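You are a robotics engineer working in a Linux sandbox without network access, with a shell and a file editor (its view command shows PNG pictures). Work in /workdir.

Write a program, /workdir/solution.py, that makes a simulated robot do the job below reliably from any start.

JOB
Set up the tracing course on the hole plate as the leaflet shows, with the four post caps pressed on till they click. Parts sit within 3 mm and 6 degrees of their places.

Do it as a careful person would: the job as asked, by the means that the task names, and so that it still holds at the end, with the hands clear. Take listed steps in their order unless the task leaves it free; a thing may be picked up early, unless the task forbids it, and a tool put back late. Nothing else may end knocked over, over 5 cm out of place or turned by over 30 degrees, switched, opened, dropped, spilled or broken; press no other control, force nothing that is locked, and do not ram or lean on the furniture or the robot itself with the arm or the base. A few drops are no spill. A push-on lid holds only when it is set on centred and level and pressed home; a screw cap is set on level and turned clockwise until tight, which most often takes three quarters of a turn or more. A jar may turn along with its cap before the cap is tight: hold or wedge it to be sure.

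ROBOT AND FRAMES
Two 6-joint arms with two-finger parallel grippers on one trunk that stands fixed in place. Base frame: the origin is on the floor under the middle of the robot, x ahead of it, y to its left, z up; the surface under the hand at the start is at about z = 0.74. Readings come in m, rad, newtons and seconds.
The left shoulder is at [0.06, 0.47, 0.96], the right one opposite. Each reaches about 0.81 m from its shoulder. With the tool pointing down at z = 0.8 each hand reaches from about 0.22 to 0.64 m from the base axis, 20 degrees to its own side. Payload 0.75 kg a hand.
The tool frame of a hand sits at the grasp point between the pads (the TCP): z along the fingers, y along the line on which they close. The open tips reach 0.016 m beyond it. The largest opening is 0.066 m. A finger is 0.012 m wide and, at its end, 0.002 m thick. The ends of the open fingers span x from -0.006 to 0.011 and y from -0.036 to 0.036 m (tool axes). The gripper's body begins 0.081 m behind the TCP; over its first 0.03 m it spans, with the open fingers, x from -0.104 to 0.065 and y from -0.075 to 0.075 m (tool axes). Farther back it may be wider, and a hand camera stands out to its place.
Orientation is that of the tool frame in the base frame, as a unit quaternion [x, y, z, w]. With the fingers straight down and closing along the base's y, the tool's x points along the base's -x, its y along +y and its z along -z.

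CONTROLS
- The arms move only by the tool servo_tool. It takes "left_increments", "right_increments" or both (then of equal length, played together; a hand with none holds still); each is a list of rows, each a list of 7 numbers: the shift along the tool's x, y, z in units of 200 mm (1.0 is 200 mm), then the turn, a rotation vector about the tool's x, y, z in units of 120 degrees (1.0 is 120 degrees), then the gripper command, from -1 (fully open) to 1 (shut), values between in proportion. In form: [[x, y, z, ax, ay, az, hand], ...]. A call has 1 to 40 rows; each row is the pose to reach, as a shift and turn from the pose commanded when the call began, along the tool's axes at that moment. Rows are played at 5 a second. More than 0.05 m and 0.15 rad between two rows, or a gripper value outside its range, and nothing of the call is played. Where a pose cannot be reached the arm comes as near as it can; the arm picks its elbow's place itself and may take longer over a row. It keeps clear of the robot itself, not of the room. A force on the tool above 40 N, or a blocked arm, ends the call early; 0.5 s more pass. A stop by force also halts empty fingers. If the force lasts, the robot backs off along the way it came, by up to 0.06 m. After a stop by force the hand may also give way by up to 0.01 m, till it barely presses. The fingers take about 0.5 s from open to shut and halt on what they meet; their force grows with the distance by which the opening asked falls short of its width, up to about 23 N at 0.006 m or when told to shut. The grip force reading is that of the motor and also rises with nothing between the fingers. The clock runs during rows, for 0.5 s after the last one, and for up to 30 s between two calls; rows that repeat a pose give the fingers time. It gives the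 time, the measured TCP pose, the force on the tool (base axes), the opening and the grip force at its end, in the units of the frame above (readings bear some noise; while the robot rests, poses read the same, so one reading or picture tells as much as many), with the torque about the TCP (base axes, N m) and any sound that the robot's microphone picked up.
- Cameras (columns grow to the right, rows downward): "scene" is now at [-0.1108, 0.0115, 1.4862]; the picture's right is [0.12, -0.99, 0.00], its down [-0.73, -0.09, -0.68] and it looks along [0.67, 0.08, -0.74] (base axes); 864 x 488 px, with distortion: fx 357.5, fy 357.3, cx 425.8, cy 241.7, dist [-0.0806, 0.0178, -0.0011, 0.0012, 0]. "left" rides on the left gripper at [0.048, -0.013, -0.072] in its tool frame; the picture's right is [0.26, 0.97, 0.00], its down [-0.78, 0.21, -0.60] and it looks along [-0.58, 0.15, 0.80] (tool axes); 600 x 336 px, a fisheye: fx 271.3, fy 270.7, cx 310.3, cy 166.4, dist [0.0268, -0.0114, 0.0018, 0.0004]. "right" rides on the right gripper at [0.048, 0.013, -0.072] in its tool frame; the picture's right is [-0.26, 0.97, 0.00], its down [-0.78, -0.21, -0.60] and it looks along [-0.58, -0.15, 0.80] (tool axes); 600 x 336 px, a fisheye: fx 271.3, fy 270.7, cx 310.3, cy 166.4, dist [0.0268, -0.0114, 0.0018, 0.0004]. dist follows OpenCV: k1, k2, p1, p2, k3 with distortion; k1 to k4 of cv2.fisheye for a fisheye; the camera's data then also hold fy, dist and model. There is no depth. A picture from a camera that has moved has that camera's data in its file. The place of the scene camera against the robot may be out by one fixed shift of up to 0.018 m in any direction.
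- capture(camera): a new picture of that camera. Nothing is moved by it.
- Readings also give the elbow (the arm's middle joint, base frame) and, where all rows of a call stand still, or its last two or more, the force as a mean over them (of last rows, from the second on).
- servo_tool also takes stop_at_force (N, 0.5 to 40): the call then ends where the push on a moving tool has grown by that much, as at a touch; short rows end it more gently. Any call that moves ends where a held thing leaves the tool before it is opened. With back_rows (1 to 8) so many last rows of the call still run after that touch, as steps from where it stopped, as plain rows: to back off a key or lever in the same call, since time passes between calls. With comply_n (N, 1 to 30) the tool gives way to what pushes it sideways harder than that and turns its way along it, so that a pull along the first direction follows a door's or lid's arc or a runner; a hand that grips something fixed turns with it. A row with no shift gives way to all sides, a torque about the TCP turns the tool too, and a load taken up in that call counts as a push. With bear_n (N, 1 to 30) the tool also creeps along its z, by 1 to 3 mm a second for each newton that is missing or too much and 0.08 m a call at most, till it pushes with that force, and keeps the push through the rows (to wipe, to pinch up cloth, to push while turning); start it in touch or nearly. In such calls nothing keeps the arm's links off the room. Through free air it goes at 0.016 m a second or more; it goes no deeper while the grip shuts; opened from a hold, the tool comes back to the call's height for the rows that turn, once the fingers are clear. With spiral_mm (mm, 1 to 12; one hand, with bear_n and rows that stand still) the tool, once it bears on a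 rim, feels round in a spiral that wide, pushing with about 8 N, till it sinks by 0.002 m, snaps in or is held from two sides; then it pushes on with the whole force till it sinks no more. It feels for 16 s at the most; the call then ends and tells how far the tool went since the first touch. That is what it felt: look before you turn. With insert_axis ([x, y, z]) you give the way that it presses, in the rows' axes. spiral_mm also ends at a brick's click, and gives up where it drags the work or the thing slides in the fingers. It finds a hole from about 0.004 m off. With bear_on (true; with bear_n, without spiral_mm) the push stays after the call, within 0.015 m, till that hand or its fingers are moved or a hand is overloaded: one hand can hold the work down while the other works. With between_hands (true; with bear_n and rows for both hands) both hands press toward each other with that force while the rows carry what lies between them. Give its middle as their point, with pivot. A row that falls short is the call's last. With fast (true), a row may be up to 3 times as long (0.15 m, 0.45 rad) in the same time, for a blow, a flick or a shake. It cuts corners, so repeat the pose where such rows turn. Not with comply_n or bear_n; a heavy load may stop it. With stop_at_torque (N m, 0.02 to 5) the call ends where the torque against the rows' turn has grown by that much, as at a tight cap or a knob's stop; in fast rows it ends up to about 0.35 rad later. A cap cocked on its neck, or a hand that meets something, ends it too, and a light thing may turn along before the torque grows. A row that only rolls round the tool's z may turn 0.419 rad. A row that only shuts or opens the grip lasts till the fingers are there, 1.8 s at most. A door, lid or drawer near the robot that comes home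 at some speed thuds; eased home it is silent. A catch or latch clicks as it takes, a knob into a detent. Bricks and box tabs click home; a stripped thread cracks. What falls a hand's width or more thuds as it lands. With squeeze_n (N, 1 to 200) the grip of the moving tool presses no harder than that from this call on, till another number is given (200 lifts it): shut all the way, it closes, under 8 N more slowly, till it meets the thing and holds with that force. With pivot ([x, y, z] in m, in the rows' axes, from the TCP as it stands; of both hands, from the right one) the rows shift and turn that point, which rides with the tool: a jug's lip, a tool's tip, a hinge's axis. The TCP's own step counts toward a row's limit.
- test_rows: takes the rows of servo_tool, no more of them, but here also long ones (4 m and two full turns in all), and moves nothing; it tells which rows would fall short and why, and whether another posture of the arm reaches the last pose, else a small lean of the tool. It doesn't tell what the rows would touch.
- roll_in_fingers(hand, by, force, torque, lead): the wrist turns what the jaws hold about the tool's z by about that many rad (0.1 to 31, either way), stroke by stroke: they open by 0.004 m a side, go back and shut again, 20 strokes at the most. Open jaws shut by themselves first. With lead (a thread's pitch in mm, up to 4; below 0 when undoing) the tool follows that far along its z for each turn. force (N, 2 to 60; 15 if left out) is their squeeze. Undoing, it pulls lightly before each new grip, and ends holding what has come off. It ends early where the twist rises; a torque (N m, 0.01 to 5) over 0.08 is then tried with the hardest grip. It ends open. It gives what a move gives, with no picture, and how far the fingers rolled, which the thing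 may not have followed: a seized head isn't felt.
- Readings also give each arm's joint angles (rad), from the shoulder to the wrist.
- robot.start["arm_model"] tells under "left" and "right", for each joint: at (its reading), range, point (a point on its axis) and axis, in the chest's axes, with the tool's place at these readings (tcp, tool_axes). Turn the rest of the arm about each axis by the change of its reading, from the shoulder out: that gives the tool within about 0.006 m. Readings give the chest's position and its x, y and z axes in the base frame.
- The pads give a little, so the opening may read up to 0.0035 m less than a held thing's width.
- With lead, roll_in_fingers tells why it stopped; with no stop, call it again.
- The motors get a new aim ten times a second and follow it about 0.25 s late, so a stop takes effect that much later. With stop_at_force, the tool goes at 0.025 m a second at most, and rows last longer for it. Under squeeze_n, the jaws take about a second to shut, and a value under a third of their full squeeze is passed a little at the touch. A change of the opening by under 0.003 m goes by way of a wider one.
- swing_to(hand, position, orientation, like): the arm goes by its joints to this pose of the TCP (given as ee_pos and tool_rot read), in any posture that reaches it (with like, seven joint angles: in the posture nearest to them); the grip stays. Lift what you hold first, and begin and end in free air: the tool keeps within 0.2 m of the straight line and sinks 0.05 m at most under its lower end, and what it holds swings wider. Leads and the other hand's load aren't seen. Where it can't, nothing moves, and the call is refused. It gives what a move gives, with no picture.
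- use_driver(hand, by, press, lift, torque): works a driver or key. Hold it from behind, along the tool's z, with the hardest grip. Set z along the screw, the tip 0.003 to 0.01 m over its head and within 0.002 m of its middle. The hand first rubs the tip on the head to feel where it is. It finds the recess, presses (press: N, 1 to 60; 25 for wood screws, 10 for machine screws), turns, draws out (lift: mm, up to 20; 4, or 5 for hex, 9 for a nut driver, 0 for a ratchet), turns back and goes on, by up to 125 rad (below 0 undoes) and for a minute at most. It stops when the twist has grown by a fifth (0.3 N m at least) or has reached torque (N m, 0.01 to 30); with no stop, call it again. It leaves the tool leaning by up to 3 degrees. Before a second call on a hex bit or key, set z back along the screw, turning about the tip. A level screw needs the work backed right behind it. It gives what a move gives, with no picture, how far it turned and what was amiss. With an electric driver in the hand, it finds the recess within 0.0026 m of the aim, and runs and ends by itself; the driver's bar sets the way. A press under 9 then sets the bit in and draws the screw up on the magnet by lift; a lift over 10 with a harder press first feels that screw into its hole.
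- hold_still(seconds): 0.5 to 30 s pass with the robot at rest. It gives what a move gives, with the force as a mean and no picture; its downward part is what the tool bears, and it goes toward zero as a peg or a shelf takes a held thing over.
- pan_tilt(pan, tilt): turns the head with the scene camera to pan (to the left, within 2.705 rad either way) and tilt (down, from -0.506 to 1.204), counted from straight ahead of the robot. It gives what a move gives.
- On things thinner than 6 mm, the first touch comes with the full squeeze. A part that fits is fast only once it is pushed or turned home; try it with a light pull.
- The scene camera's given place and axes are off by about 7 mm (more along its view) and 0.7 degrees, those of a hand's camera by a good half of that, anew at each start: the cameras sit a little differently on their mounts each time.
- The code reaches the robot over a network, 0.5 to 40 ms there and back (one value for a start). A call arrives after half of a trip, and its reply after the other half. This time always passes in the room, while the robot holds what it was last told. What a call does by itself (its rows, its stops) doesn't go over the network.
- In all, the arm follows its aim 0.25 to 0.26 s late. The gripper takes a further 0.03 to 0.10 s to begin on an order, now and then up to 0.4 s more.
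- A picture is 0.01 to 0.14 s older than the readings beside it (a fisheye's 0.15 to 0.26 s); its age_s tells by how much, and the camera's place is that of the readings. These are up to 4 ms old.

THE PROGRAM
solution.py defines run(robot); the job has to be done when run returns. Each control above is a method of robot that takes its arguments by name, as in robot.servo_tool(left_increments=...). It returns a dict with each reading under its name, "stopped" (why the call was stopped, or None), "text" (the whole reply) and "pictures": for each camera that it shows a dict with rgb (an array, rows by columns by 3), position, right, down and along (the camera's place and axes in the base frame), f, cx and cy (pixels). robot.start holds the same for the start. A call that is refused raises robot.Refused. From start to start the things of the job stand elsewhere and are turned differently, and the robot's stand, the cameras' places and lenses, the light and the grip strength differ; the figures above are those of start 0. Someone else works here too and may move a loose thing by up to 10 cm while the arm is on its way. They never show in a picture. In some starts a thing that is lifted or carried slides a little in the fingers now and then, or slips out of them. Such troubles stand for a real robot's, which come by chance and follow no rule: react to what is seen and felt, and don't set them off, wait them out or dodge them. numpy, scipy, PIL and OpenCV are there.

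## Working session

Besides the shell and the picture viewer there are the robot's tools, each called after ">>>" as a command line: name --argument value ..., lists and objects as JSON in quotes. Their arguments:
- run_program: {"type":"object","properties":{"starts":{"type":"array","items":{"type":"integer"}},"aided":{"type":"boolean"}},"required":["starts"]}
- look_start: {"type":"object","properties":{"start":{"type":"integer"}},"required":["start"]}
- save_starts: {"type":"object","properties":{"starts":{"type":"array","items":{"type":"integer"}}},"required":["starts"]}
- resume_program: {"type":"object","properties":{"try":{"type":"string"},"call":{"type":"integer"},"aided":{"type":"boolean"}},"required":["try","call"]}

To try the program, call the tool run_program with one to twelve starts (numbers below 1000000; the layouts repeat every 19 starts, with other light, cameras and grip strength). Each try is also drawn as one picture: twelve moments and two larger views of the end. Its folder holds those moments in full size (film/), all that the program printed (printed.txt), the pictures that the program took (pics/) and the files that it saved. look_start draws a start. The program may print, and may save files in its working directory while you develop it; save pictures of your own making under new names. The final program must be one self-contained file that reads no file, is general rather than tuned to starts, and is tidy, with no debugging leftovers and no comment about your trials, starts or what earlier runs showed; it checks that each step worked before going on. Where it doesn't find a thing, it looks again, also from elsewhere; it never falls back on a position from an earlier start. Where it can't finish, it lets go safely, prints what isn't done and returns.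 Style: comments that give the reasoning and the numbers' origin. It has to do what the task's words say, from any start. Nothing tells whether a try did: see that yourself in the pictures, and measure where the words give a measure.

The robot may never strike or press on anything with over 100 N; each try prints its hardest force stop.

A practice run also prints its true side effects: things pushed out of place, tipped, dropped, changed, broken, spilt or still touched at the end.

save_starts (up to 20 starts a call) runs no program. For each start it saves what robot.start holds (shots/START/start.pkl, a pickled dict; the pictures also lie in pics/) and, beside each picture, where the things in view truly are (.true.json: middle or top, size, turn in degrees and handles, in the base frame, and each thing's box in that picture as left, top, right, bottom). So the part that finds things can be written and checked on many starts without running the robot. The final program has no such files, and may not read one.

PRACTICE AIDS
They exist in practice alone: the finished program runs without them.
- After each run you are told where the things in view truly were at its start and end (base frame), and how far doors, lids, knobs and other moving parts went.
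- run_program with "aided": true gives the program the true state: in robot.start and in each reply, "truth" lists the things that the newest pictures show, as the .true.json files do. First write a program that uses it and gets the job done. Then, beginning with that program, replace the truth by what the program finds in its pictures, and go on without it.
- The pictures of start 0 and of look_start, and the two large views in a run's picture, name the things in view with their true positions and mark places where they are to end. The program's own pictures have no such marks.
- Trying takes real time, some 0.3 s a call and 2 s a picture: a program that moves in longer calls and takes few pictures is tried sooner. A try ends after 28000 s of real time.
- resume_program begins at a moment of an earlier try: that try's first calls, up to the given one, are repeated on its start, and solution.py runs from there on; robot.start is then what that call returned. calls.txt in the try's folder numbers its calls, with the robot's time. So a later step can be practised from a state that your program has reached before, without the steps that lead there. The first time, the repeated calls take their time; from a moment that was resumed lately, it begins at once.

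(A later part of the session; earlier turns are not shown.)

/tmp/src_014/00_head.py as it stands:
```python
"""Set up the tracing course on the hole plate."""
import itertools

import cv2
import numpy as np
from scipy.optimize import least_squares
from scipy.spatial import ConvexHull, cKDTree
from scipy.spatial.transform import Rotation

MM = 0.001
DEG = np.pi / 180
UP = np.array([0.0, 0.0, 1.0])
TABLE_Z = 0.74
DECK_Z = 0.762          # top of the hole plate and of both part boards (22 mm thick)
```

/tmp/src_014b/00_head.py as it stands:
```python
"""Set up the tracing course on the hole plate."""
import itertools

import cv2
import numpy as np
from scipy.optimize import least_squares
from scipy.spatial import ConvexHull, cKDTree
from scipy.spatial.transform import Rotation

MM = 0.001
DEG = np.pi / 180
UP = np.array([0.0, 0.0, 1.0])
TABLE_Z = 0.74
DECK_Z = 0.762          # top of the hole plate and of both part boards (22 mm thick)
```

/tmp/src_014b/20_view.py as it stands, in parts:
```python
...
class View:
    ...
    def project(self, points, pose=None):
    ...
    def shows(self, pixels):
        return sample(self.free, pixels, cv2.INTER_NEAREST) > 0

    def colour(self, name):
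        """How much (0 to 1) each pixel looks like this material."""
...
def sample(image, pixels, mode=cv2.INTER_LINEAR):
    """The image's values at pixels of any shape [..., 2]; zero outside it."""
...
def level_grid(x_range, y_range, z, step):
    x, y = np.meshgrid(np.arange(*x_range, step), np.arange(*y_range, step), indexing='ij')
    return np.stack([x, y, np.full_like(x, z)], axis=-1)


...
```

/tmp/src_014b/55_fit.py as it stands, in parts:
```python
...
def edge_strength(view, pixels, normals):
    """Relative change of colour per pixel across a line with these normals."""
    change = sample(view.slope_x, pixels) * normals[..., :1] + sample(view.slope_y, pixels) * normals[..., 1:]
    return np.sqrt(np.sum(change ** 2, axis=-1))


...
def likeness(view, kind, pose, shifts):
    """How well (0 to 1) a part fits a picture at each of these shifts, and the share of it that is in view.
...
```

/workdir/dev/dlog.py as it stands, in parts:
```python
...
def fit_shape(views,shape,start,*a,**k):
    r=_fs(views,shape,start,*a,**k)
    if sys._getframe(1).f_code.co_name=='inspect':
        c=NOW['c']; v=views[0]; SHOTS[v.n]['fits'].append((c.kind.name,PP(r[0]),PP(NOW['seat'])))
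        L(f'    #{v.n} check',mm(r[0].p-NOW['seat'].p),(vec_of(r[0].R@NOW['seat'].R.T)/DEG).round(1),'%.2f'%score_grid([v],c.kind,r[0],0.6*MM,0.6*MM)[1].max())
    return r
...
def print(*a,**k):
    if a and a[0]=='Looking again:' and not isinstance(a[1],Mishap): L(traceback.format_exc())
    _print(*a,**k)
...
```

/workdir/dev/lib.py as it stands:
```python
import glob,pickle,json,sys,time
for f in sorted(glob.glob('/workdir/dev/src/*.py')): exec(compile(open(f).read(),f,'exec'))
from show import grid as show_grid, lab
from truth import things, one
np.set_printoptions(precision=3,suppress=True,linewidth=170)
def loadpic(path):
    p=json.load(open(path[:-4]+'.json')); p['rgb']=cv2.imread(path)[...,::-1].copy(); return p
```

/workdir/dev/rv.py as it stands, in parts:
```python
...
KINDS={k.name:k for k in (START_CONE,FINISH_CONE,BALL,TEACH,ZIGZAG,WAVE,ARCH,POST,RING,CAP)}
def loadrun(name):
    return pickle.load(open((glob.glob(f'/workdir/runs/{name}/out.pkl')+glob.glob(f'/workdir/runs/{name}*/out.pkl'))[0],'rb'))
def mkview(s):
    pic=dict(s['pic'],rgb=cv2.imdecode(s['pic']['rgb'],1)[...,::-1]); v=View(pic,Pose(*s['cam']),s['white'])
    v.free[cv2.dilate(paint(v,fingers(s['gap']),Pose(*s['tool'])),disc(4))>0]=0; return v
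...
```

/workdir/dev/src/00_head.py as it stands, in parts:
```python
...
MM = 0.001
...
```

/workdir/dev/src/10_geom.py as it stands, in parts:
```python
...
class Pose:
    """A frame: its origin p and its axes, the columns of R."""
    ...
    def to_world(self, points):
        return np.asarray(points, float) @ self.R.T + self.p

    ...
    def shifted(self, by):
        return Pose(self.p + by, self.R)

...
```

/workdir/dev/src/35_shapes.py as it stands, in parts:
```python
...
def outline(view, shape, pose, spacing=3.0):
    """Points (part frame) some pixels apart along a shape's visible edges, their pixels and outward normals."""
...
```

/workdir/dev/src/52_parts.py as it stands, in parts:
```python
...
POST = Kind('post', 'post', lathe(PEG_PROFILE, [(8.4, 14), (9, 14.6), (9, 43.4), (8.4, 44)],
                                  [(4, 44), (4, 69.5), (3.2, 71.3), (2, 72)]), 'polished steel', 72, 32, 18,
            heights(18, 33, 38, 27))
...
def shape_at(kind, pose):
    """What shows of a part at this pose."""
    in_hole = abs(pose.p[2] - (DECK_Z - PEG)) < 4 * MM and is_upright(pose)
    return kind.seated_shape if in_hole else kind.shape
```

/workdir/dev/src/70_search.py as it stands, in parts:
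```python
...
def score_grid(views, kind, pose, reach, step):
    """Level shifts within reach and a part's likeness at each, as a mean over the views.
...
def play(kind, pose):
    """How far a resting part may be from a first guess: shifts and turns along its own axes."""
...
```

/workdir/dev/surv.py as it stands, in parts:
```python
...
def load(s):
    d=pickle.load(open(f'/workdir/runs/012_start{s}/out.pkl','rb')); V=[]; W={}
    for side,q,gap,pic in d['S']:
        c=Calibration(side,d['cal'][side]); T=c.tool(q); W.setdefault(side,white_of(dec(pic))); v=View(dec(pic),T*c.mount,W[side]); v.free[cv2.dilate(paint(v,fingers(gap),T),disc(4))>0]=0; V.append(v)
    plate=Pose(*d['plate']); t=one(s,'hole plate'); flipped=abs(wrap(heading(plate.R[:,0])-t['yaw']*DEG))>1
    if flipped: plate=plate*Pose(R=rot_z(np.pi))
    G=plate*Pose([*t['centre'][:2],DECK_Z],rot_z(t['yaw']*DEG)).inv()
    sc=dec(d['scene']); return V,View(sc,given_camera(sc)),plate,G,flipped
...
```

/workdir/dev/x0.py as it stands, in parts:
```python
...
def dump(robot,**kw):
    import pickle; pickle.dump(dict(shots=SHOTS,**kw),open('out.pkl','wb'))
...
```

View /tmp/g.png

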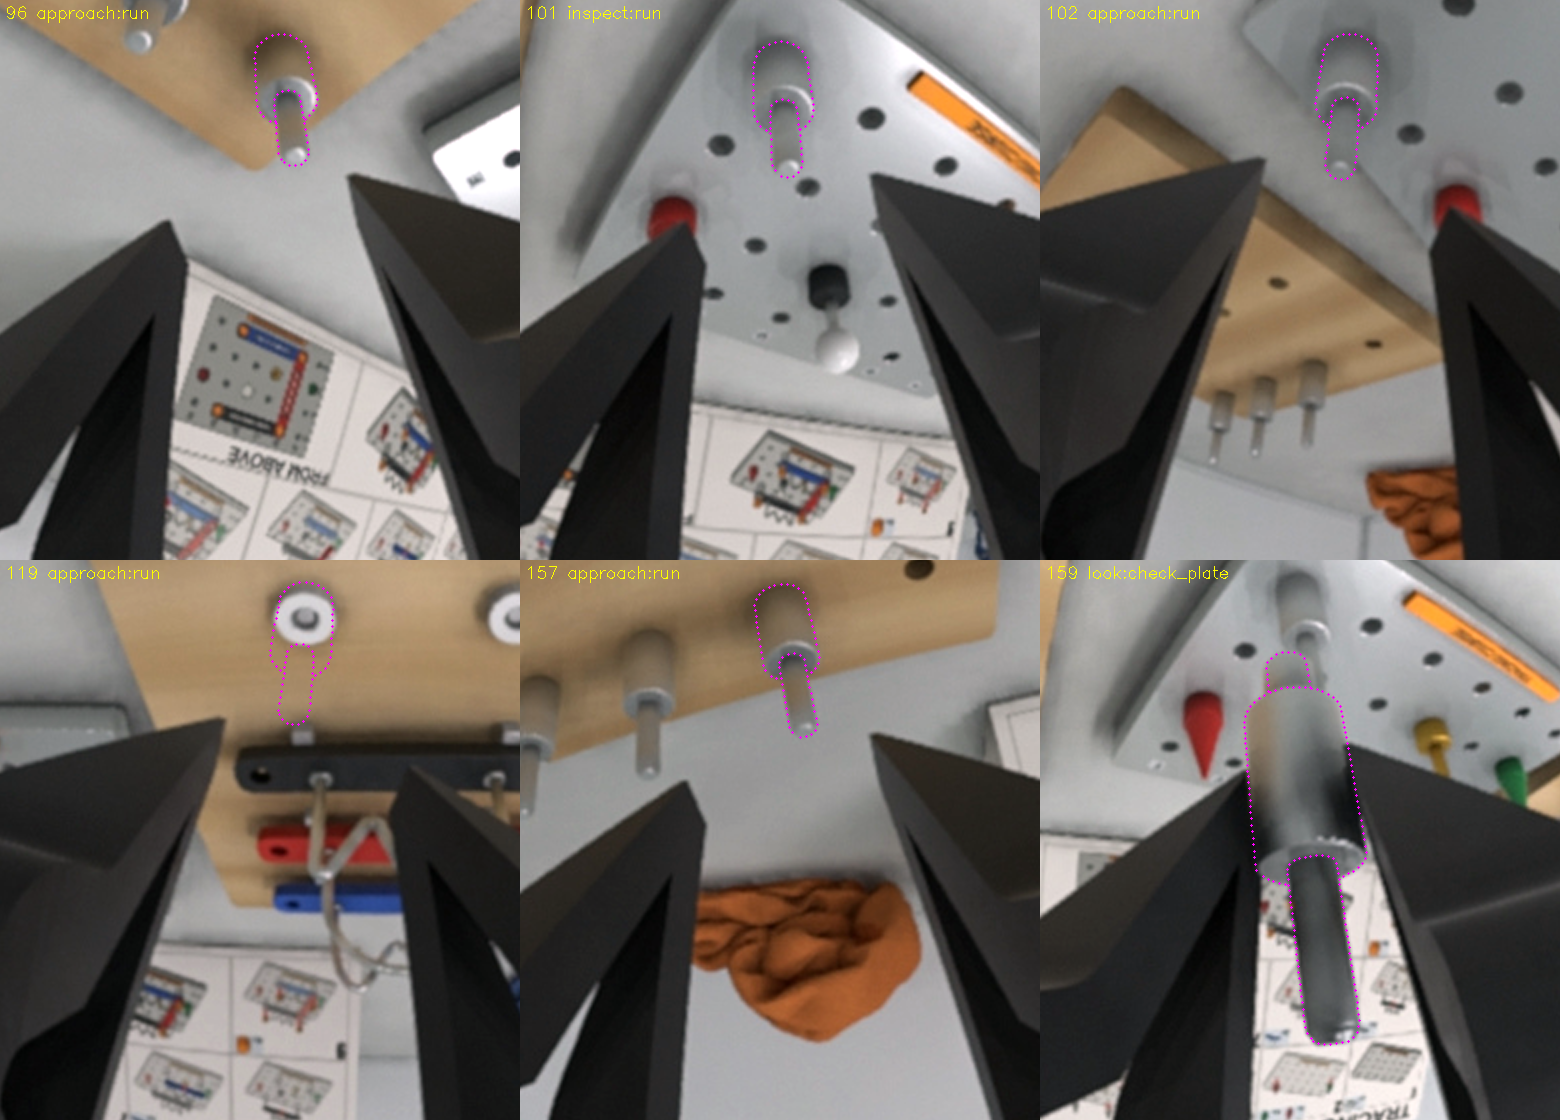

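```bash
cd /workdir/dev; cat > t_like.py <<'EOF'
from rv import *
rng=np.random.default_rng(0)
def feats(view,kind,pose):
    shifts=level_grid(*[(-0.6*MM,0.7*MM)]*2,0,0.6*MM).reshape(-1,3)
    size=view.focal[0]*kind.width/np.linalg.norm(pose.p-view.pose.p)
    points,_,normals=outline(view,shape_at(kind,pose),pose,max(2.0,size/6))
    pixels=view.project(pose.to_world(points)[None]+shifts[:,None]); seen=view.shows(pixels)
    n=edge_strength(view,pixels,normals[None]); t=edge_strength(view,pixels,normals[None,:,::-1]*[1,-1])
    mean=lambda x:(np.sum(seen*x,axis=1)/(seen.sum(axis=1)+3)).max()
    sharp=n/(n+0.04); tinted=seen&(points[:,2]<=kind.tinted)
    inside,outside=(sample(view.colour(kind.colour),pixels+normals*step*max(1.5,size/12)) for step in (-1,1))
    col=lambda x:(np.sum(tinted*x,axis=1)/(tinted.sum(axis=1)+3)).max()
    return [likeness(view,kind,pose,shifts)[0].max(),mean(sharp)]+[mean((n*n-t*t)/(n*n+t*t+c*c)) for c in (0.007,0.012,0.02,0.035)]+[mean(np.maximum(n-2*t,0)/(n+c)) for c in (0.005,0.015)]+[col(inside),col(inside*(1-0.8*outside)),seen.mean()]
out=[]
for name in sys.argv[2:]:
    d=loadrun(name)
    for n,s in enumerate(d['shots']):
        if not s['fits'] or s['tag'].startswith('look'): continue
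        k,new,old=s['fits'][0]; kind=KINDS[k]
        if kind.colour not in('steel','polished steel','black') and rng.random()<0.7: continue
        if n and d['shots'][n-1]['tag']==s['tag']==d['shots'][n-2]['tag']: continue
        v=mkview(s); P=Pose(*new); out.append((name,n,k,1,s['tag'],feats(v,kind,P)))
        for _ in range(2):
            a=rng.uniform(0,7); Q=P.shifted(rng.uniform(0.032,0.04)*np.array([np.cos(a),np.sin(a),0]))
            shifts,sc=score_grid([v],kind,Q,0.01,1.2*MM); Q=Q.shifted(shifts[sc.argmax()]); Q=fit_shape([v],shape_at(kind,Q),Q,play(kind,Q)*0.6)[0]
            f=feats(v,kind,Q)
            if f[-1]>0.6 and np.linalg.norm(Q.p-P.p)>0.018: out.append((name,n,k,0,np.linalg.norm(Q.p-P.p),f))
pickle.dump(out,open(sys.argv[1],'wb'))
EOF
(timeout 550 python3 t_like.py /tmp/l1.pkl 020_start{0,1,2,3} 014_start{4,18} &  timeout 550 python3 t_like.py /tmp/l2.pkl 020_start{5,6,8,16} 014_start10; wait) 2>&1 | tail -5
cat > /tmp/a.py <<'EOF'
import pickle,numpy as np
np.set_printoptions(precision=2,suppress=True,linewidth=200)
O=pickle.load(open('/tmp/l1.pkl','rb'))+pickle.load(open('/tmp/l2.pkl','rb'))
print('          old edge n.007 n.012 n.02 n.035 m.005 m.015 in col seen')
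for k in sorted({o[2] for o in O}):
    P=np.array([o[5] for o in O if o[2]==k and o[3]]); N=np.array([o[5] for o in O if o[2]==k and not o[3]])
    print(k,len(P),len(N)); print('  pos 4% ',np.percentile(P,4,axis=0),'med',np.median(P,0)[[0,3,7]])
    if len(N): print('  neg 90%',np.percentile(N,90,axis=0),'med',np.median(N,0)[[0,3,7]])
for o in O:
    if o[2] in('post','ring') and (o[3] and o[5][3]<0.5): print(o[:5],np.array(o[5]))
EOF
python3 /tmp/a.py
```

```text
          old edge n.007 n.012 n.02 n.035 m.005 m.015 in col seen
arch contour 16 28
  pos 4%  [0.53 0.69 0.72 0.71 0.69 0.66 0.5  0.47 0.39 0.37 0.64] med [0.72 0.77 0.52]
  neg 90% [0.5  0.52 0.44 0.42 0.4  0.36 0.36 0.32 0.57 0.46 0.98] med [0.25 0.17 0.17]
cap 48 80
  pos 4%  [0.58 0.66 0.73 0.73 0.71 0.69 0.49 0.46 0.43 0.43 1.  ] med [0.73 0.82 0.55]
  neg 90% [0.31 0.56 0.38 0.35 0.31 0.28 0.23 0.2  0.31 0.14 1.  ] med [0.17 0.15 0.11]
finish cone 13 24
  pos 4%  [0.67 0.72 0.64 0.64 0.64 0.64 0.5  0.47 0.7  0.58 1.  ] med [0.68 0.79 0.55]
  neg 90% [0.3  0.43 0.24 0.23 0.21 0.19 0.19 0.17 0.45 0.24 1.  ] med [0.2  0.09 0.11]
gauge ball 44 70
  pos 4%  [0.56 0.64 0.43 0.43 0.43 0.42 0.36 0.35 0.66 0.48 0.91] med [0.72 0.71 0.52]
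  neg 90% [0.3  0.45 0.21 0.2  0.2  0.17 0.2  0.18 0.38 0.19 1.  ] med [0.2  0.07 0.11]
post 141 227
  pos 4%  [0.45 0.5  0.47 0.46 0.45 0.41 0.3  0.27 0.48 0.27 1.  ] med [0.59 0.71 0.45]
  neg 90% [0.43 0.47 0.3  0.28 0.25 0.22 0.24 0.21 0.68 0.33 1.  ] med [0.33 0.12 0.12]
ring 66 102
  pos 4%  [0.58 0.6  0.57 0.56 0.54 0.52 0.43 0.41 0.81 0.19 1.  ] med [0.77 0.81 0.56]
  neg 90% [0.43 0.52 0.31 0.27 0.24 0.22 0.21 0.18 0.87 0.27 1.  ] med [0.24 0.1  0.09]
start cone 10 16
  pos 4%  [0.65 0.7  0.68 0.67 0.66 0.64 0.5  0.47 0.69 0.58 0.85] med [0.7  0.75 0.53]
  neg 90% [0.34 0.49 0.32 0.3  0.28 0.26 0.22 0.19 0.43 0.25 1.  ] med [0.18 0.12 0.11]
teach point 7 9
  pos 4%  [0.57 0.66 0.63 0.63 0.61 0.58 0.42 0.39 0.6  0.47 1.  ] med [0.66 0.81 0.56]
  neg 90% [0.24 0.35 0.18 0.16 0.14 0.12 0.15 0.12 0.3  0.18 1.  ] med [0.21 0.09 0.09]
wave contour 14 20
  pos 4%  [0.55 0.69 0.66 0.66 0.64 0.61 0.46 0.44 0.4  0.39 0.67] med [0.67 0.74 0.5 ]
  neg 90% [0.47 0.63 0.54 0.53 0.51 0.46 0.41 0.37 0.45 0.37 0.94] med [0.27 0.38 0.24]
zigzag contour 41 51
  pos 4%  [0.5  0.65 0.59 0.58 0.57 0.55 0.45 0.42 0.4  0.35 0.68] med [0.69 0.71 0.53]
  neg 90% [0.55 0.59 0.43 0.42 0.42 0.4  0.38 0.34 0.67 0.53 1.  ] med [0.3  0.3  0.22]
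('020_start0', 70, 'post', 1, 'inspect:run') [0.57 0.6  0.37 0.37 0.37 0.36 0.33 0.31 0.74 0.31 1.  ]
('020_start1', 233, 'ring', 1, 'inspect:run') [0.58 0.58 0.32 0.33 0.32 0.31 0.38 0.35 0.87 0.21 1.  ]
('020_start2', 119, 'post', 1, 'approach:run') [0.39 0.38 0.23 0.23 0.22 0.22 0.17 0.15 0.53 0.27 1.  ]
('020_start2', 198, 'post', 1, 'approach:run') [0.38 0.36 0.2  0.2  0.2  0.2  0.18 0.16 0.54 0.28 1.  ]
('020_start2', 215, 'post', 1, 'approach:run') [0.51 0.52 0.45 0.43 0.41 0.34 0.23 0.2  0.7  0.35 1.  ]
('020_start2', 216, 'post', 1, 'approach:run') [0.42 0.42 0.34 0.32 0.3  0.25 0.23 0.2  0.66 0.35 0.98]
('014_start4', 62, 'post', 1, 'release:put') [0.51 0.57 0.44 0.43 0.42 0.4  0.31 0.29 0.64 0.27 1.  ]
('020_start6', 91, 'post', 1, 'inspect:run') [0.49 0.55 0.49 0.48 0.46 0.42 0.29 0.26 0.53 0.35 1.  ]
```

```bash
cd /workdir/dev; wc -l src/*.py; cat src/00_head.py src/10_geom.py src/35_shapes.py
```

```text
    18 src/00_head.py
   125 src/10_geom.py
   115 src/20_view.py
   177 src/30_plate.py
   126 src/35_shapes.py
   270 src/40_arm.py
    33 src/45_calib.py
   103 src/52_parts.py
    73 src/55_fit.py
   123 src/60_bench.py
   178 src/65_plan.py
   149 src/70_search.py
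   422 src/80_work.py
    84 src/90_run.py
  1996 total
"""Set up the tracing course on the hole plate."""
import itertools
import re

import cv2
import numpy as np
from scipy.ndimage import gaussian_filter
from scipy.optimize import least_squares
from scipy.spatial import ConvexHull, cKDTree
from scipy.spatial.transform import Rotation

MM = 0.001
DEG = np.pi / 180
UP = np.array([0.0, 0.0, 1.0])
TABLE_Z = 0.74
DECK_Z = 0.762          # top of the hole plate and of both part boards (22 mm thick)


# ---------------------------------------------------------------- geometry

def unit(v):
    v = np.asarray(v, float)
    return v / (np.linalg.norm(v, axis=-1, keepdims=True) + 1e-12)


def rot_y(a):
    c, s = np.cos(a), np.sin(a)
    return np.array([[c, 0, s], [0, 1, 0], [-s, 0, c]])


def rot_z(a):
    c, s = np.cos(a), np.sin(a)
    return np.array([[c, -s, 0], [s, c, 0], [0, 0, 1]])


def rot_vec(v):
    return cv2.Rodrigues(np.asarray(v, float))[0]


def vec_of(rot):
    return Rotation.from_matrix(rot).as_rotvec()


def wrap(a):
    return (a + np.pi) % (2 * np.pi) - np.pi


def heading(v):
    return np.arctan2(v[1], v[0])


class Pose:
    """A frame: its origin p and its axes, the columns of R."""

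    def __init__(self, p=(0, 0, 0), R=None):
        self.p = np.array(p, float)
        self.R = np.eye(3) if R is None else np.array(R, float)

    def __mul__(self, other):
        return Pose(self.p + self.R @ other.p, self.R @ other.R)

    def inv(self):
        return Pose(-self.R.T @ self.p, self.R.T)

    def to_world(self, points):
        return np.asarray(points, float) @ self.R.T + self.p

    def to_local(self, points):
        return (np.asarray(points, float) - self.p) @ self.R

    def shifted(self, by):
        return Pose(self.p + by, self.R)

    def nudged(self, x):
        """Shifted by x[:3] and turned about its own origin by x[3:], both in the parent's axes."""
        return Pose(self.p + x[:3], rot_vec(x[3:]) @ self.R)

    def towards(self, other, share):
        turn = rot_vec(share * vec_of(self.R.T @ other.R))
        return Pose(self.p + share * (other.p - self.p), self.R @ turn)


def tool_axes(yaw, tilt):
    """Fingers down, their ends leaning by tilt towards the heading yaw; the camera trails."""
    return rot_z(yaw) @ rot_y(-tilt) @ np.diag([-1.0, 1.0, -1.0])


# ---------------------------------------------------------------- kinematics
# Link lengths: robot.start["arm_model"] with all joints turned back to zero. The arms are
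# mirror images, so the waist and both rolls count the other way on the left.

SIDES = {'left': -1.0, 'right': 1.0}
UPPER_ARM = np.array([0.0595, 0.0, 0.3])
FOREARM = 0.3
HAND = 0.1998
JOINT_LOW = np.array([-3.054, -1.815, 0.035, -3.054, -1.832, -3.054])
JOINT_HIGH = np.array([3.054, 1.2217, 3.106, 3.054, 2.199, 3.054])


def shoulder(side):
    return np.array([0.06, -0.47 * SIDES[side], 0.96])


def joint_frames(side, q):
    """Elbow, wrist, the six joint axes and the tool's pose."""
    s = SIDES[side]
    waist = rot_z(s * q[0])
    upper = waist @ rot_y(q[1])
    fore = upper @ rot_y(q[2])
    rolled = fore @ rot_z(s * q[3])
    tool = rolled @ rot_y(q[4]) @ rot_z(s * q[5])
    elbow = shoulder(side) + upper @ UPPER_ARM
    wrist = elbow + FOREARM * fore[:, 2]
    axes = np.array([s * UP, waist[:, 1], waist[:, 1], s * fore[:, 2], rolled[:, 1], s * tool[:, 2]])
    return elbow, wrist, axes, Pose(wrist + HAND * tool[:, 2], tool)


def forward(side, q):
    return joint_frames(side, q)[3]


def jacobian(side, q, point=None):
    """Shift of a point on the tool (the TCP by default) and turn of the tool, per joint."""
    elbow, wrist, axes, tool = joint_frames(side, q)
    pivots = np.array([shoulder(side), shoulder(side), elbow, wrist, wrist, wrist])
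    return np.vstack([np.cross(axes, (tool.p if point is None else point) - pivots).T, axes.T])


def inverse(side, pose):
    """Joint angles with the elbow up and the wrist bent forward; None beyond the arm's length."""
    s = SIDES[side]
    wrist = pose.p - HAND * pose.R[:, 2] - shoulder(side)
    upper, crank = np.linalg.norm(UPPER_ARM), np.arctan2(UPPER_ARM[0], UPPER_ARM[2])
    cos_bend = (wrist @ wrist - upper ** 2 - FOREARM ** 2) / (2 * upper * FOREARM)
    if abs(cos_bend) > 1:
        return None
    bend = np.arccos(cos_bend)
    waist = heading(wrist)
    lift = (np.arctan2(np.hypot(wrist[0], wrist[1]), wrist[2]) - crank
            - np.arctan2(FOREARM * np.sin(bend), upper + FOREARM * np.cos(bend)))
    w = (rot_z(waist) @ rot_y(lift + bend + crank)).T @ pose.R
    return np.array([s * waist, lift, bend + crank, s * np.arctan2(w[1, 2], w[0, 2]),
                     np.arccos(np.clip(w[2, 2], -1, 1)), s * np.arctan2(w[2, 1], -w[2, 0])])


# ---------------------------------------------------------------- shapes

class Shape:
    """A solid made of convex pieces, each given by its corners."""

    def __init__(self, pieces):
        self.pieces = pieces
        self.hulls = [ConvexHull(piece) for piece in pieces]
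        faces = [np.unique(hull.equations.round(6), axis=0) for hull in self.hulls]
        self.faces = np.concatenate(faces)
        self.first_faces = np.cumsum([0] + [len(some) for some in faces[:-1]])

    def skin(self, spacing):
        """Points about this far apart along all edges."""
        points = [np.concatenate(self.pieces)]
        for hull in self.hulls:
            ends = hull.points[np.concatenate([hull.simplices[:, pair] for pair in ([0, 1], [1, 2], [0, 2])])]
            shares = np.linspace(0, 1, int(2 * np.ptp(hull.points, axis=0).max() / spacing) + 2)[:, None, None]
            points.append((ends[:, 0] * (1 - shares) + ends[:, 1] * shares).reshape(-1, 3))
        points = np.concatenate(points)
        return points[np.unique(np.round(points / spacing), axis=0, return_index=True)[1]]

    def distance(self, points):
        """A lower bound of each point's distance from the solid; negative inside."""
        heights = points @ self.faces[:, :3].T + self.faces[:, 3]
        return np.maximum.reduceat(heights, self.first_faces, axis=1).min(axis=1)

    def hides(self, points, eye):
        """Whether the solid stands between each point and the eye."""
        here = points @ self.faces[:, :3].T + self.faces[:, 3] + 0.08 * MM
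        rise = (eye - points) @ self.faces[:, :3].T + 1e-12
        enters = np.maximum.reduceat(np.where(rise < 0, -here / rise, 0), self.first_faces, axis=1)
        leaves = np.minimum.reduceat(np.where(rise > 0, -here / rise, 1), self.first_faces, axis=1)
        return (np.maximum(enters, 0) < leaves).any(axis=1)


def lathe(*profiles, count=24):
    """Convex pieces of a round part, each from a profile of (radius, height) pairs in mm."""
    angles = np.linspace(0, 2 * np.pi, count, endpoint=False)
    return [np.concatenate([np.c_[r * np.cos(angles), r * np.sin(angles), np.full(count, z)] for r, z in profile]) * MM
            for profile in profiles]


def ball_profile(radius, height, count=9):
    return [(radius * np.sin(a), height - radius * np.cos(a)) for a in np.linspace(0.2, np.pi - 0.2, count)]


def slab(length, width, bottom, top, corner):
    """A box with rounded upright edges, in mm."""
    rim = [(sx * (length / 2 - corner + corner * np.cos(a)), sy * (width / 2 - corner + corner * np.sin(a)))
           for sx in (-1, 1) for sy in (-1, 1) for a in np.linspace(0, np.pi / 2, 4)]
    return np.array([(x, y, z) for x, y in rim for z in (bottom, top)]) * MM


def sections(*levels):
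    """The corners of a convex piece given by rectangles (x range, y range, z) in mm."""
    return np.array([(a, b, z) for x, y, z in levels for a in x for b in y]) * MM


# The hand in the tool's frame, from pictures that the other hand took of it.
FINGER = [sections(((0.3, 7.7), (0, 1.5), 15.4), ((-15, 14.5), (2.8, 19.5), -22)),
          sections(((-15, 18), (3, 25), -21), ((-19, 23), (3.5, 32), -29), ((-27, 28), (5, 31), -52),
                   ((-19, 19), (7, 30), -75))]
HAND_BODY = [sections(((-24, 24), (-78, 78), -73), ((-24, 24), (-78, 78), -102)),                   # rail
             sections(((20, 60), (-26, 26), -66), ((20, 65), (-26, 26), -94)),                      # camera
             sections(((-104, -85), (-27, 27), -91), ((-111, -36), (-27, 27), -114), ((-95, -36), (-27, 27), -137)),
             sections(((-40, 30), (-28, 28), -86), ((-40, 30), (-28, 28), -230))]                   # wrist
HAND_CORNERS = np.concatenate(HAND_BODY)
PAD = np.array([3.5, 0, 9.5]) * MM      # middle of the pads


def past_trunk(tool):
    """How far the hand's body would reach into the room that the robot keeps free round its trunk."""
    corners = tool.to_world(HAND_CORNERS)
    return 0.178 - np.min(corners[:, 0] + 2 * np.maximum(corners[:, 2] - 0.97, 0))


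def within_reach(side, pose):
    """The pose, moved as far as it takes to clear the trunk and to keep the elbow a little bent."""
    pose = pose.shifted([max(past_trunk(pose), 0), 0, 0])
    wrist = pose.p - HAND * pose.R[:, 2] - shoulder(side)
    beyond = np.hypot(*wrist[:2]) - np.sqrt(max(0.602 ** 2 - wrist[2] ** 2, 0))
    return pose.shifted(-max(beyond, 0) * unit(wrist * [1, 1, 0]))


def fingers(gap):
    return [(piece + [0, gap / 2, 0]) * [1, sign, 1] for piece in FINGER for sign in (-1, 1)]


def paint(view, pieces, pose):
    """The pixels that these convex pieces cover."""
    mask = np.zeros(view.grey.shape, np.uint8)
    for piece in pieces:
        corners = pose.to_world(piece)
        if view.pose.to_local(corners)[:, 2].max() > 0:
            hull = cv2.convexHull(np.clip(view.project(corners), -2000, 2000).astype(np.float32))
            cv2.fillConvexPoly(mask, np.round(hull * 16).astype(np.int32), 1, shift=4)
    return mask


def outline(view, shape, pose, spacing=3.0):
    """Points (part frame) some pixels apart along a shape's visible edges, their pixels and outward normals."""
    eye = pose.to_local(view.pose.p)
    points, tangents = [], []
    for piece in shape.pieces:
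        along = unit(piece.mean(axis=0) - eye)
        across = unit(np.cross(along, [0.3, 0.5, 0.81]))
        ahead = (piece - eye) @ np.c_[across, np.cross(along, across), along]
        flat = (ahead[:, :2] / np.maximum(ahead[:, 2:], 1e-3) * view.focal[0]).astype(np.float32)
        ring = cv2.convexHull(flat, returnPoints=False).ravel()
        ring = np.r_[ring, ring[0]]
        marks = np.r_[0, np.cumsum(np.linalg.norm(np.diff(flat[ring], axis=0), axis=1))]
        at = np.arange(spacing / 2, min(marks[-1], 3000), spacing)
        edge = np.searchsorted(marks, at) - 1
        share = ((at - marks[edge]) / (marks[edge + 1] - marks[edge]))[:, None]
        first, second = piece[ring[edge]], piece[ring[edge + 1]]
        points.append(first * (1 - share) + second * share)
        tangents.append(unit(second - first))
    points, tangents = np.concatenate(points), np.concatenate(tangents)
    visible = ~shape.hides(points, eye)
    points, tangents = points[visible], tangents[visible]
    pixels = view.project(pose.to_world(points))
    run = unit(view.project(pose.to_world(points + 0.1 * MM * tangents)) - pixels)
    return points, pixels, np.c_[run[:, 1], -run[:, 0]]
```

```bash
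cd /workdir/dev; cat src/40_arm.py
```

```text
# ---------------------------------------------------------------- one arm

OPEN = 0.066
COMPLIANCE = np.array([0.36, 0.27, 0.1, 0.5, 0.5, 0.5]) * DEG       # of each joint, per N m


class Mishap(Exception):
    """Something is not as it was believed to be; the bench has to be looked over again."""


def gravity_load(side, q):
    """Torque of the arm's own weight on each joint (N m), for links of about 0.8 kg."""
    elbow, wrist, axes, tool = joint_frames(side, q)
    base = shoulder(side)
    weights = np.array([0.7 * elbow + 0.3 * base, 0.55 * wrist + 0.45 * elbow, (wrist + tool.p) / 2])
    force = -9.81 * np.outer([0.8, 0.75, 0.85], UP)
    return np.array([axes[j] @ np.cross(weights[first:] - pivot, force[first:]).sum(axis=0) for j, (first, pivot)
                     in enumerate([(0, base), (0, base), (1, elbow), (2, wrist), (2, wrist), (2, wrist)])])


class Calibration:
    """What lies between an arm's motor readings and the true place of its tool and camera."""

    # Joint zeros (the tool is 2 to 6 degrees from its reading), the camera's shift and turn on
    # its mount (4 mm, 0.4 degrees), and the give of shoulder, elbow and wrist per N m of load.
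    SPREAD = np.r_[np.array([1.5, 1.0, 1.0, 3, 3, 3]) * DEG, [4 * MM] * 3, [0.4 * DEG] * 3,
                   np.array([0.05, 0.15, 0.3]) * DEG]

    def __init__(self, side, x=None):
        self.side = side
        self.x = np.zeros(len(self.SPREAD)) if x is None else x
        s = SIDES[side]
        axes = np.array([[-0.26 * s, 0.97, 0], [-0.78, -0.21 * s, -0.6], [-0.58, -0.15 * s, 0.8]]).T
        self.mount = Pose([0.048, 0.013 * s, -0.072], Rotation.from_matrix(axes).as_matrix()).nudged(self.x[6:12])

    def bend(self, load):
        """True minus read joint angles."""
        give = self.x[[12, 12, 13, 14, 14, 14]]
        return self.x[:6] + give * (load - [0, 8.0, 3.5, 0, 0, 0])

    def tool(self, q, load=None):
        return forward(self.side, q + self.bend(gravity_load(self.side, q) if load is None else load))

    def motors(self, pose):
        """The readings at which the tool truly has this pose, or None."""
        q = inverse(self.side, pose)
        return None if q is None else q - self.bend(gravity_load(self.side, q))


class Arm:
    """One arm, moved in true poses. It keeps track of the pose last commanded, to which rows refer."""

    def __init__(self, robot, side):
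        self.robot, self.side = robot, side
        self.cal = Calibration(side)
        self.opening = OPEN                 # the opening last asked for
        self.way = np.zeros(6)              # the direction in which each joint was last driven
        self.stray = np.zeros(6)            # what each joint lags here beyond the usual
        self.load = np.zeros((0, 3))        # points on what the hand holds, in the tool's frame
        self.parked = False
        self.clicked = False                # a click was heard since this was last cleared
        self.white = None
        self.take(robot.start)
        self.commanded = self.read_pose()

    def read_pose(self):
        return Pose(self.reply[self.side + '_ee_pos'],
                    Rotation.from_quat(self.reply[self.side + '_tool_rot']).as_matrix())

    def take(self, reply):
        """Notes a reply. Joint angles come in steps of 1 mrad, so the finer TCP reading refines them."""
        self.reply = reply
        self.clicked |= bool(re.search('heard:.*(snap|click)', reply['text']))
        q = np.delete(reply[self.side + '_joint angles'], 2)
        read, model = self.read_pose(), forward(self.side, q)
        weight = 1 / np.repeat([0.12 * MM, 0.0008], 3)
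        system = np.vstack([jacobian(self.side, q) * weight[:, None], np.eye(6) / 0.0005])
        gap = np.r_[read.p - model.p, vec_of(read.R @ model.R.T)] * weight
        self.q = q + np.linalg.lstsq(system, np.r_[gap, np.zeros(6)], rcond=None)[0]

    @property
    def tool(self):
        return self.cal.tool(self.q)

    @property
    def gap(self):
        return self.reply[self.side + '_opening']

    def lag(self, q, way):
        """Reading minus command of joints that are driven in the direction way (0: left at rest).

        The joints sag and have friction, both growing with their load. The figures were measured
        by stepping each joint to and fro; a nearly straight elbow shows less friction.
        """
        load = gravity_load(self.side, q)
        sag = np.array([0, 0.15 * load[1], 0.17 * load[2], 0, 0.2 + 0.6 * load[4], 0])
        friction = np.array([0.25, 0.095 * load[1], 0.12 * load[2] * np.clip((q[2] - 0.5) / 0.8, 0.2, 1), 0.06, 0.06, 0.42])
        return (sag - way * friction) * DEG

    def extra_lag(self):
        return self.q - inverse(self.side, self.commanded) - self.lag(self.q, self.way)

    def drive(self, poses, opening=None):
        """Plays commanded poses as rows. A stop, a lost load or a row that falls short raises Mishap."""
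        self.opening = self.opening if opening is None else opening
        grip = float(np.clip(1 - 2 * self.opening / OPEN, -1, 1))
        for first in range(0, len(poses), 40):
            steps = [self.commanded.inv() * pose for pose in poses[first:first + 40]]
            rows = [[*map(float, step.p / 0.2), *map(float, vec_of(step.R) / (120 * DEG)), grip] for step in steps]
            self.take(self.robot.servo_tool(**{self.side + '_increments': rows}))
            self.commanded = poses[first:first + 40][-1]
            if self.reply['stopped']:
                self.commanded = self.read_pose()
                raise Mishap(f"the {self.side} arm was stopped: {self.reply['stopped']}")
            if 'out of reach' in self.reply['text']:
                self.commanded = forward(self.side, self.q - self.lag(self.q, self.way))
                raise Mishap(f'the {self.side} arm fell short')

    def command(self, joints, opening=None):
        """Commands these joint angles one after the other, in rows within the robot's limits."""
        poses, last = [], self.commanded
        for q in joints:
            pose = forward(self.side, np.clip(q, JOINT_LOW + 0.002, JOINT_HIGH - 0.002))
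            step = last.inv() * pose
            count = int(max(np.linalg.norm(step.p) / 0.048, np.linalg.norm(vec_of(step.R)) / 0.145)) + 1
            poses += [last.towards(pose, (k + 1) / count) for k in range(count)]
            last = pose
        self.drive(poses, opening)

    def follow(self, joints, opening=None):
        """Drives through these motor angles, each command led by the lag its joint will have."""
        commands, at = [], self.q
        for q in joints:
            self.way = np.where(np.abs(q - at) > 0.04 * DEG, np.sign(q - at), 0)
            at = np.where(self.way != 0, q, at)
            commands.append(q - self.lag(q, self.way))
        self.command(commands, opening)

    def motors(self, pose):
        q = self.cal.motors(within_reach(self.side, pose))
        if q is None:
            raise Mishap(f'a pose is beyond the {self.side} arm')
        return q

    def line(self, goal, step=0.03):
        """Moves the tool straight to a true pose; it arrives within a few millimetres."""
        start = self.tool
        count = int(max(np.linalg.norm(goal.p - start.p) / step,
                        np.linalg.norm(vec_of(start.R.T @ goal.R)) / 0.1)) + 1
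        self.follow([self.motors(start.towards(goal, (k + 1) / count)) for k in range(count)])

    def miss(self, goal, point):
        """The shift of a point of the tool, and the turn, that are still wanting to a goal (base axes)."""
        tool = self.tool
        return np.r_[goal.to_world(point) - tool.to_world(point), vec_of(goal.R @ tool.R.T)]

    def bearing(self):
        """The force (N) with which a tool that is being let down bears, by how the shoulder is held back."""
        return (self.extra_lag() - self.stray)[1] / (COMPLIANCE[1] * jacobian(self.side, self.q)[2, 1])

    def nudge(self, goal, point, drop, force=0.0):
        """One fine step: a point of the tool goes down by drop and sideways to its place at the goal.

        Waist and elbow stick and slip by millimetres, so they are left alone. The shoulder gives
        the height and only ever goes down, so its friction stays the same. The wrist has almost no
        friction and does the steering, at a third of a degree of tilt per millimetre. force is
        what the tool bears already; the wrist gives way under it, and the tool may not sink at all.
        """
        care = np.array([0.2 * MM, 0.2 * MM, 0.5 * MM, 1.5 * DEG, 1.5 * DEG, 0.3 * DEG])
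        slopes = jacobian(self.side, self.q + self.cal.x[:6], self.tool.to_world(point))
        miss = self.miss(goal, point)
        step = np.zeros(6)
        miss[2] = -drop
        step[1] = max(np.linalg.lstsq(slopes[:, [1, 3, 4, 5]] / care[:, None], miss / care, rcond=None)[0][0], 0)
        rest = [0, 1, 3, 4, 5]
        left = miss - slopes[:, 1] * step[1] * (force < 2)
        step[3:] = np.linalg.lstsq(slopes[rest, 3:] / care[rest, None], left[rest] / care[rest], rcond=None)[0]
        was = self.lag(self.q, self.way)
        self.way = np.where(np.abs(step) > 0.04 * DEG, np.sign(step), self.way)
        lag = self.lag(self.q, self.way)
        command = inverse(self.side, self.commanded) + step - (lag - was)
        command[3:] = (self.q + step - lag - self.stray - COMPLIANCE * slopes[2] * force)[3:]
        self.command([command])

    def settle(self, goal, point=PAD, height=0.6 * MM):
        """Brings a point of the tool, in free air, right over its place at the goal and this near above it."""
        miss = self.miss(goal, point)
        if np.hypot(*miss[:2]) > 3 * MM or not -12 * MM < miss[2] < 1 * MM or np.linalg.norm(miss[3:]) > 1.5 * DEG:
            if miss[2] > -11 * MM:
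                self.line(goal.shifted(12 * MM * UP), 0.01)
            self.line(goal.shifted(5 * MM * UP), 0.01)
        for _ in range(7):
            self.stray = self.extra_lag()
            miss = self.miss(goal, point)
            if np.hypot(*miss[:2]) < 0.4 * MM and miss[2] > -height and abs(miss[5]) < 0.35 * DEG:
                break
            self.nudge(goal, point, max(-miss[2], 0))

    def lower(self, goal, point, force, step):
        """Lets the tool down in steps till it is at the goal, a click is heard or it stands with this force."""
        bearing = 0.0
        for _ in range(30):
            left = -self.miss(goal, point)[2]
            if left < 0.5 * MM or self.clicked:
                break
            self.nudge(goal, point, step if bearing > 2 else min(left, step), max(bearing, 0))
            bearing = self.bearing()
            if bearing > force and left + self.miss(goal, point)[2] < 1.2 * MM or bearing > force + 6:
                break

    def relax(self):
        """Takes the strain off all joints, so that the hand does not jump when the fingers open."""
        self.way[:] = 0
        self.command([self.q - self.lag(self.q, self.way) - self.stray * [0, 1, 0, 1, 1, 0]])

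    def lowest(self, tool):
        return tool.to_world(np.r_[hand_skin(self.gap), self.load])[:, 2].min()

    def raised(self, tool, height):
        """The pose, lifted till hand and load are above that height."""
        return tool.shifted(max(0.0, height - self.lowest(tool)) * UP)

    def backed_off(self, tool, height):
        """The pose, drawn back along the fingers till hand and load are above that height."""
        return tool.shifted(max(0.0, height - self.lowest(tool)) * tool.R[:, 2] / tool.R[2, 2])

    def travel(self, goal, height, opening=None):
        """Rises to that height and goes by the joints to the goal, or as near above it as that allows."""
        self.parked = False
        if self.lowest(self.tool) < height - 8 * MM:
            self.line(self.raised(self.tool, height), 0.02)
        start, end = self.q, self.motors(self.raised(goal, height))
        count = int(np.max(np.abs(end - start) / [0.06, 0.06, 0.08, 0.12, 0.12, 0.12])) + 1
        joints = [start + (end - start) * (k + 1) / count for k in range(count)]
        for q in joints:
            while self.lowest(forward(self.side, q + self.cal.x[:6])) < height - 5 * MM:
                q[1] -= 0.005
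        self.follow(joints, opening)

    def swing(self, goal):
        """A move by the robot's own planner; it also pins the commanded pose down anew."""
        q = self.motors(goal)
        self.way = np.sign(q - self.q)
        q = q - self.lag(q, self.way)
        pose = forward(self.side, q)
        self.take(self.robot.swing_to(hand=self.side, position=pose.p.tolist(), like=np.insert(q, 2, 0).tolist(),
                                      orientation=Rotation.from_matrix(pose.R).as_quat().tolist()))
        self.commanded = self.read_pose() if self.reply['stopped'] else pose

    def park(self, height):
        """Out of the other arm's way and of the head camera's view."""
        if not self.parked:
            home = Pose([0.33, -0.48 * SIDES[self.side], 1.03], tool_axes(0, 0))
            if self.tool.p[2] < 0.95:
                self.travel(home.shifted(-0.02 * UP), height)
            self.swing(home)
            self.parked = True

    def set_opening(self, opening):
        self.drive([self.commanded], opening)

    def look(self):
        """A picture from the hand, fingers masked out. It is up to 0.26 s old, so the arm rests first."""
        self.take(self.robot.hold_still(seconds=0.5))
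        picture = self.robot.capture(camera=self.side)['pictures'][self.side]
        if self.white is None:
            self.white = white_of(picture)
        view = View(picture, self.tool * self.cal.mount, self.white)
        view.free[cv2.dilate(paint(view, fingers(self.gap), self.tool), disc(4)) > 0] = 0
        return view
```

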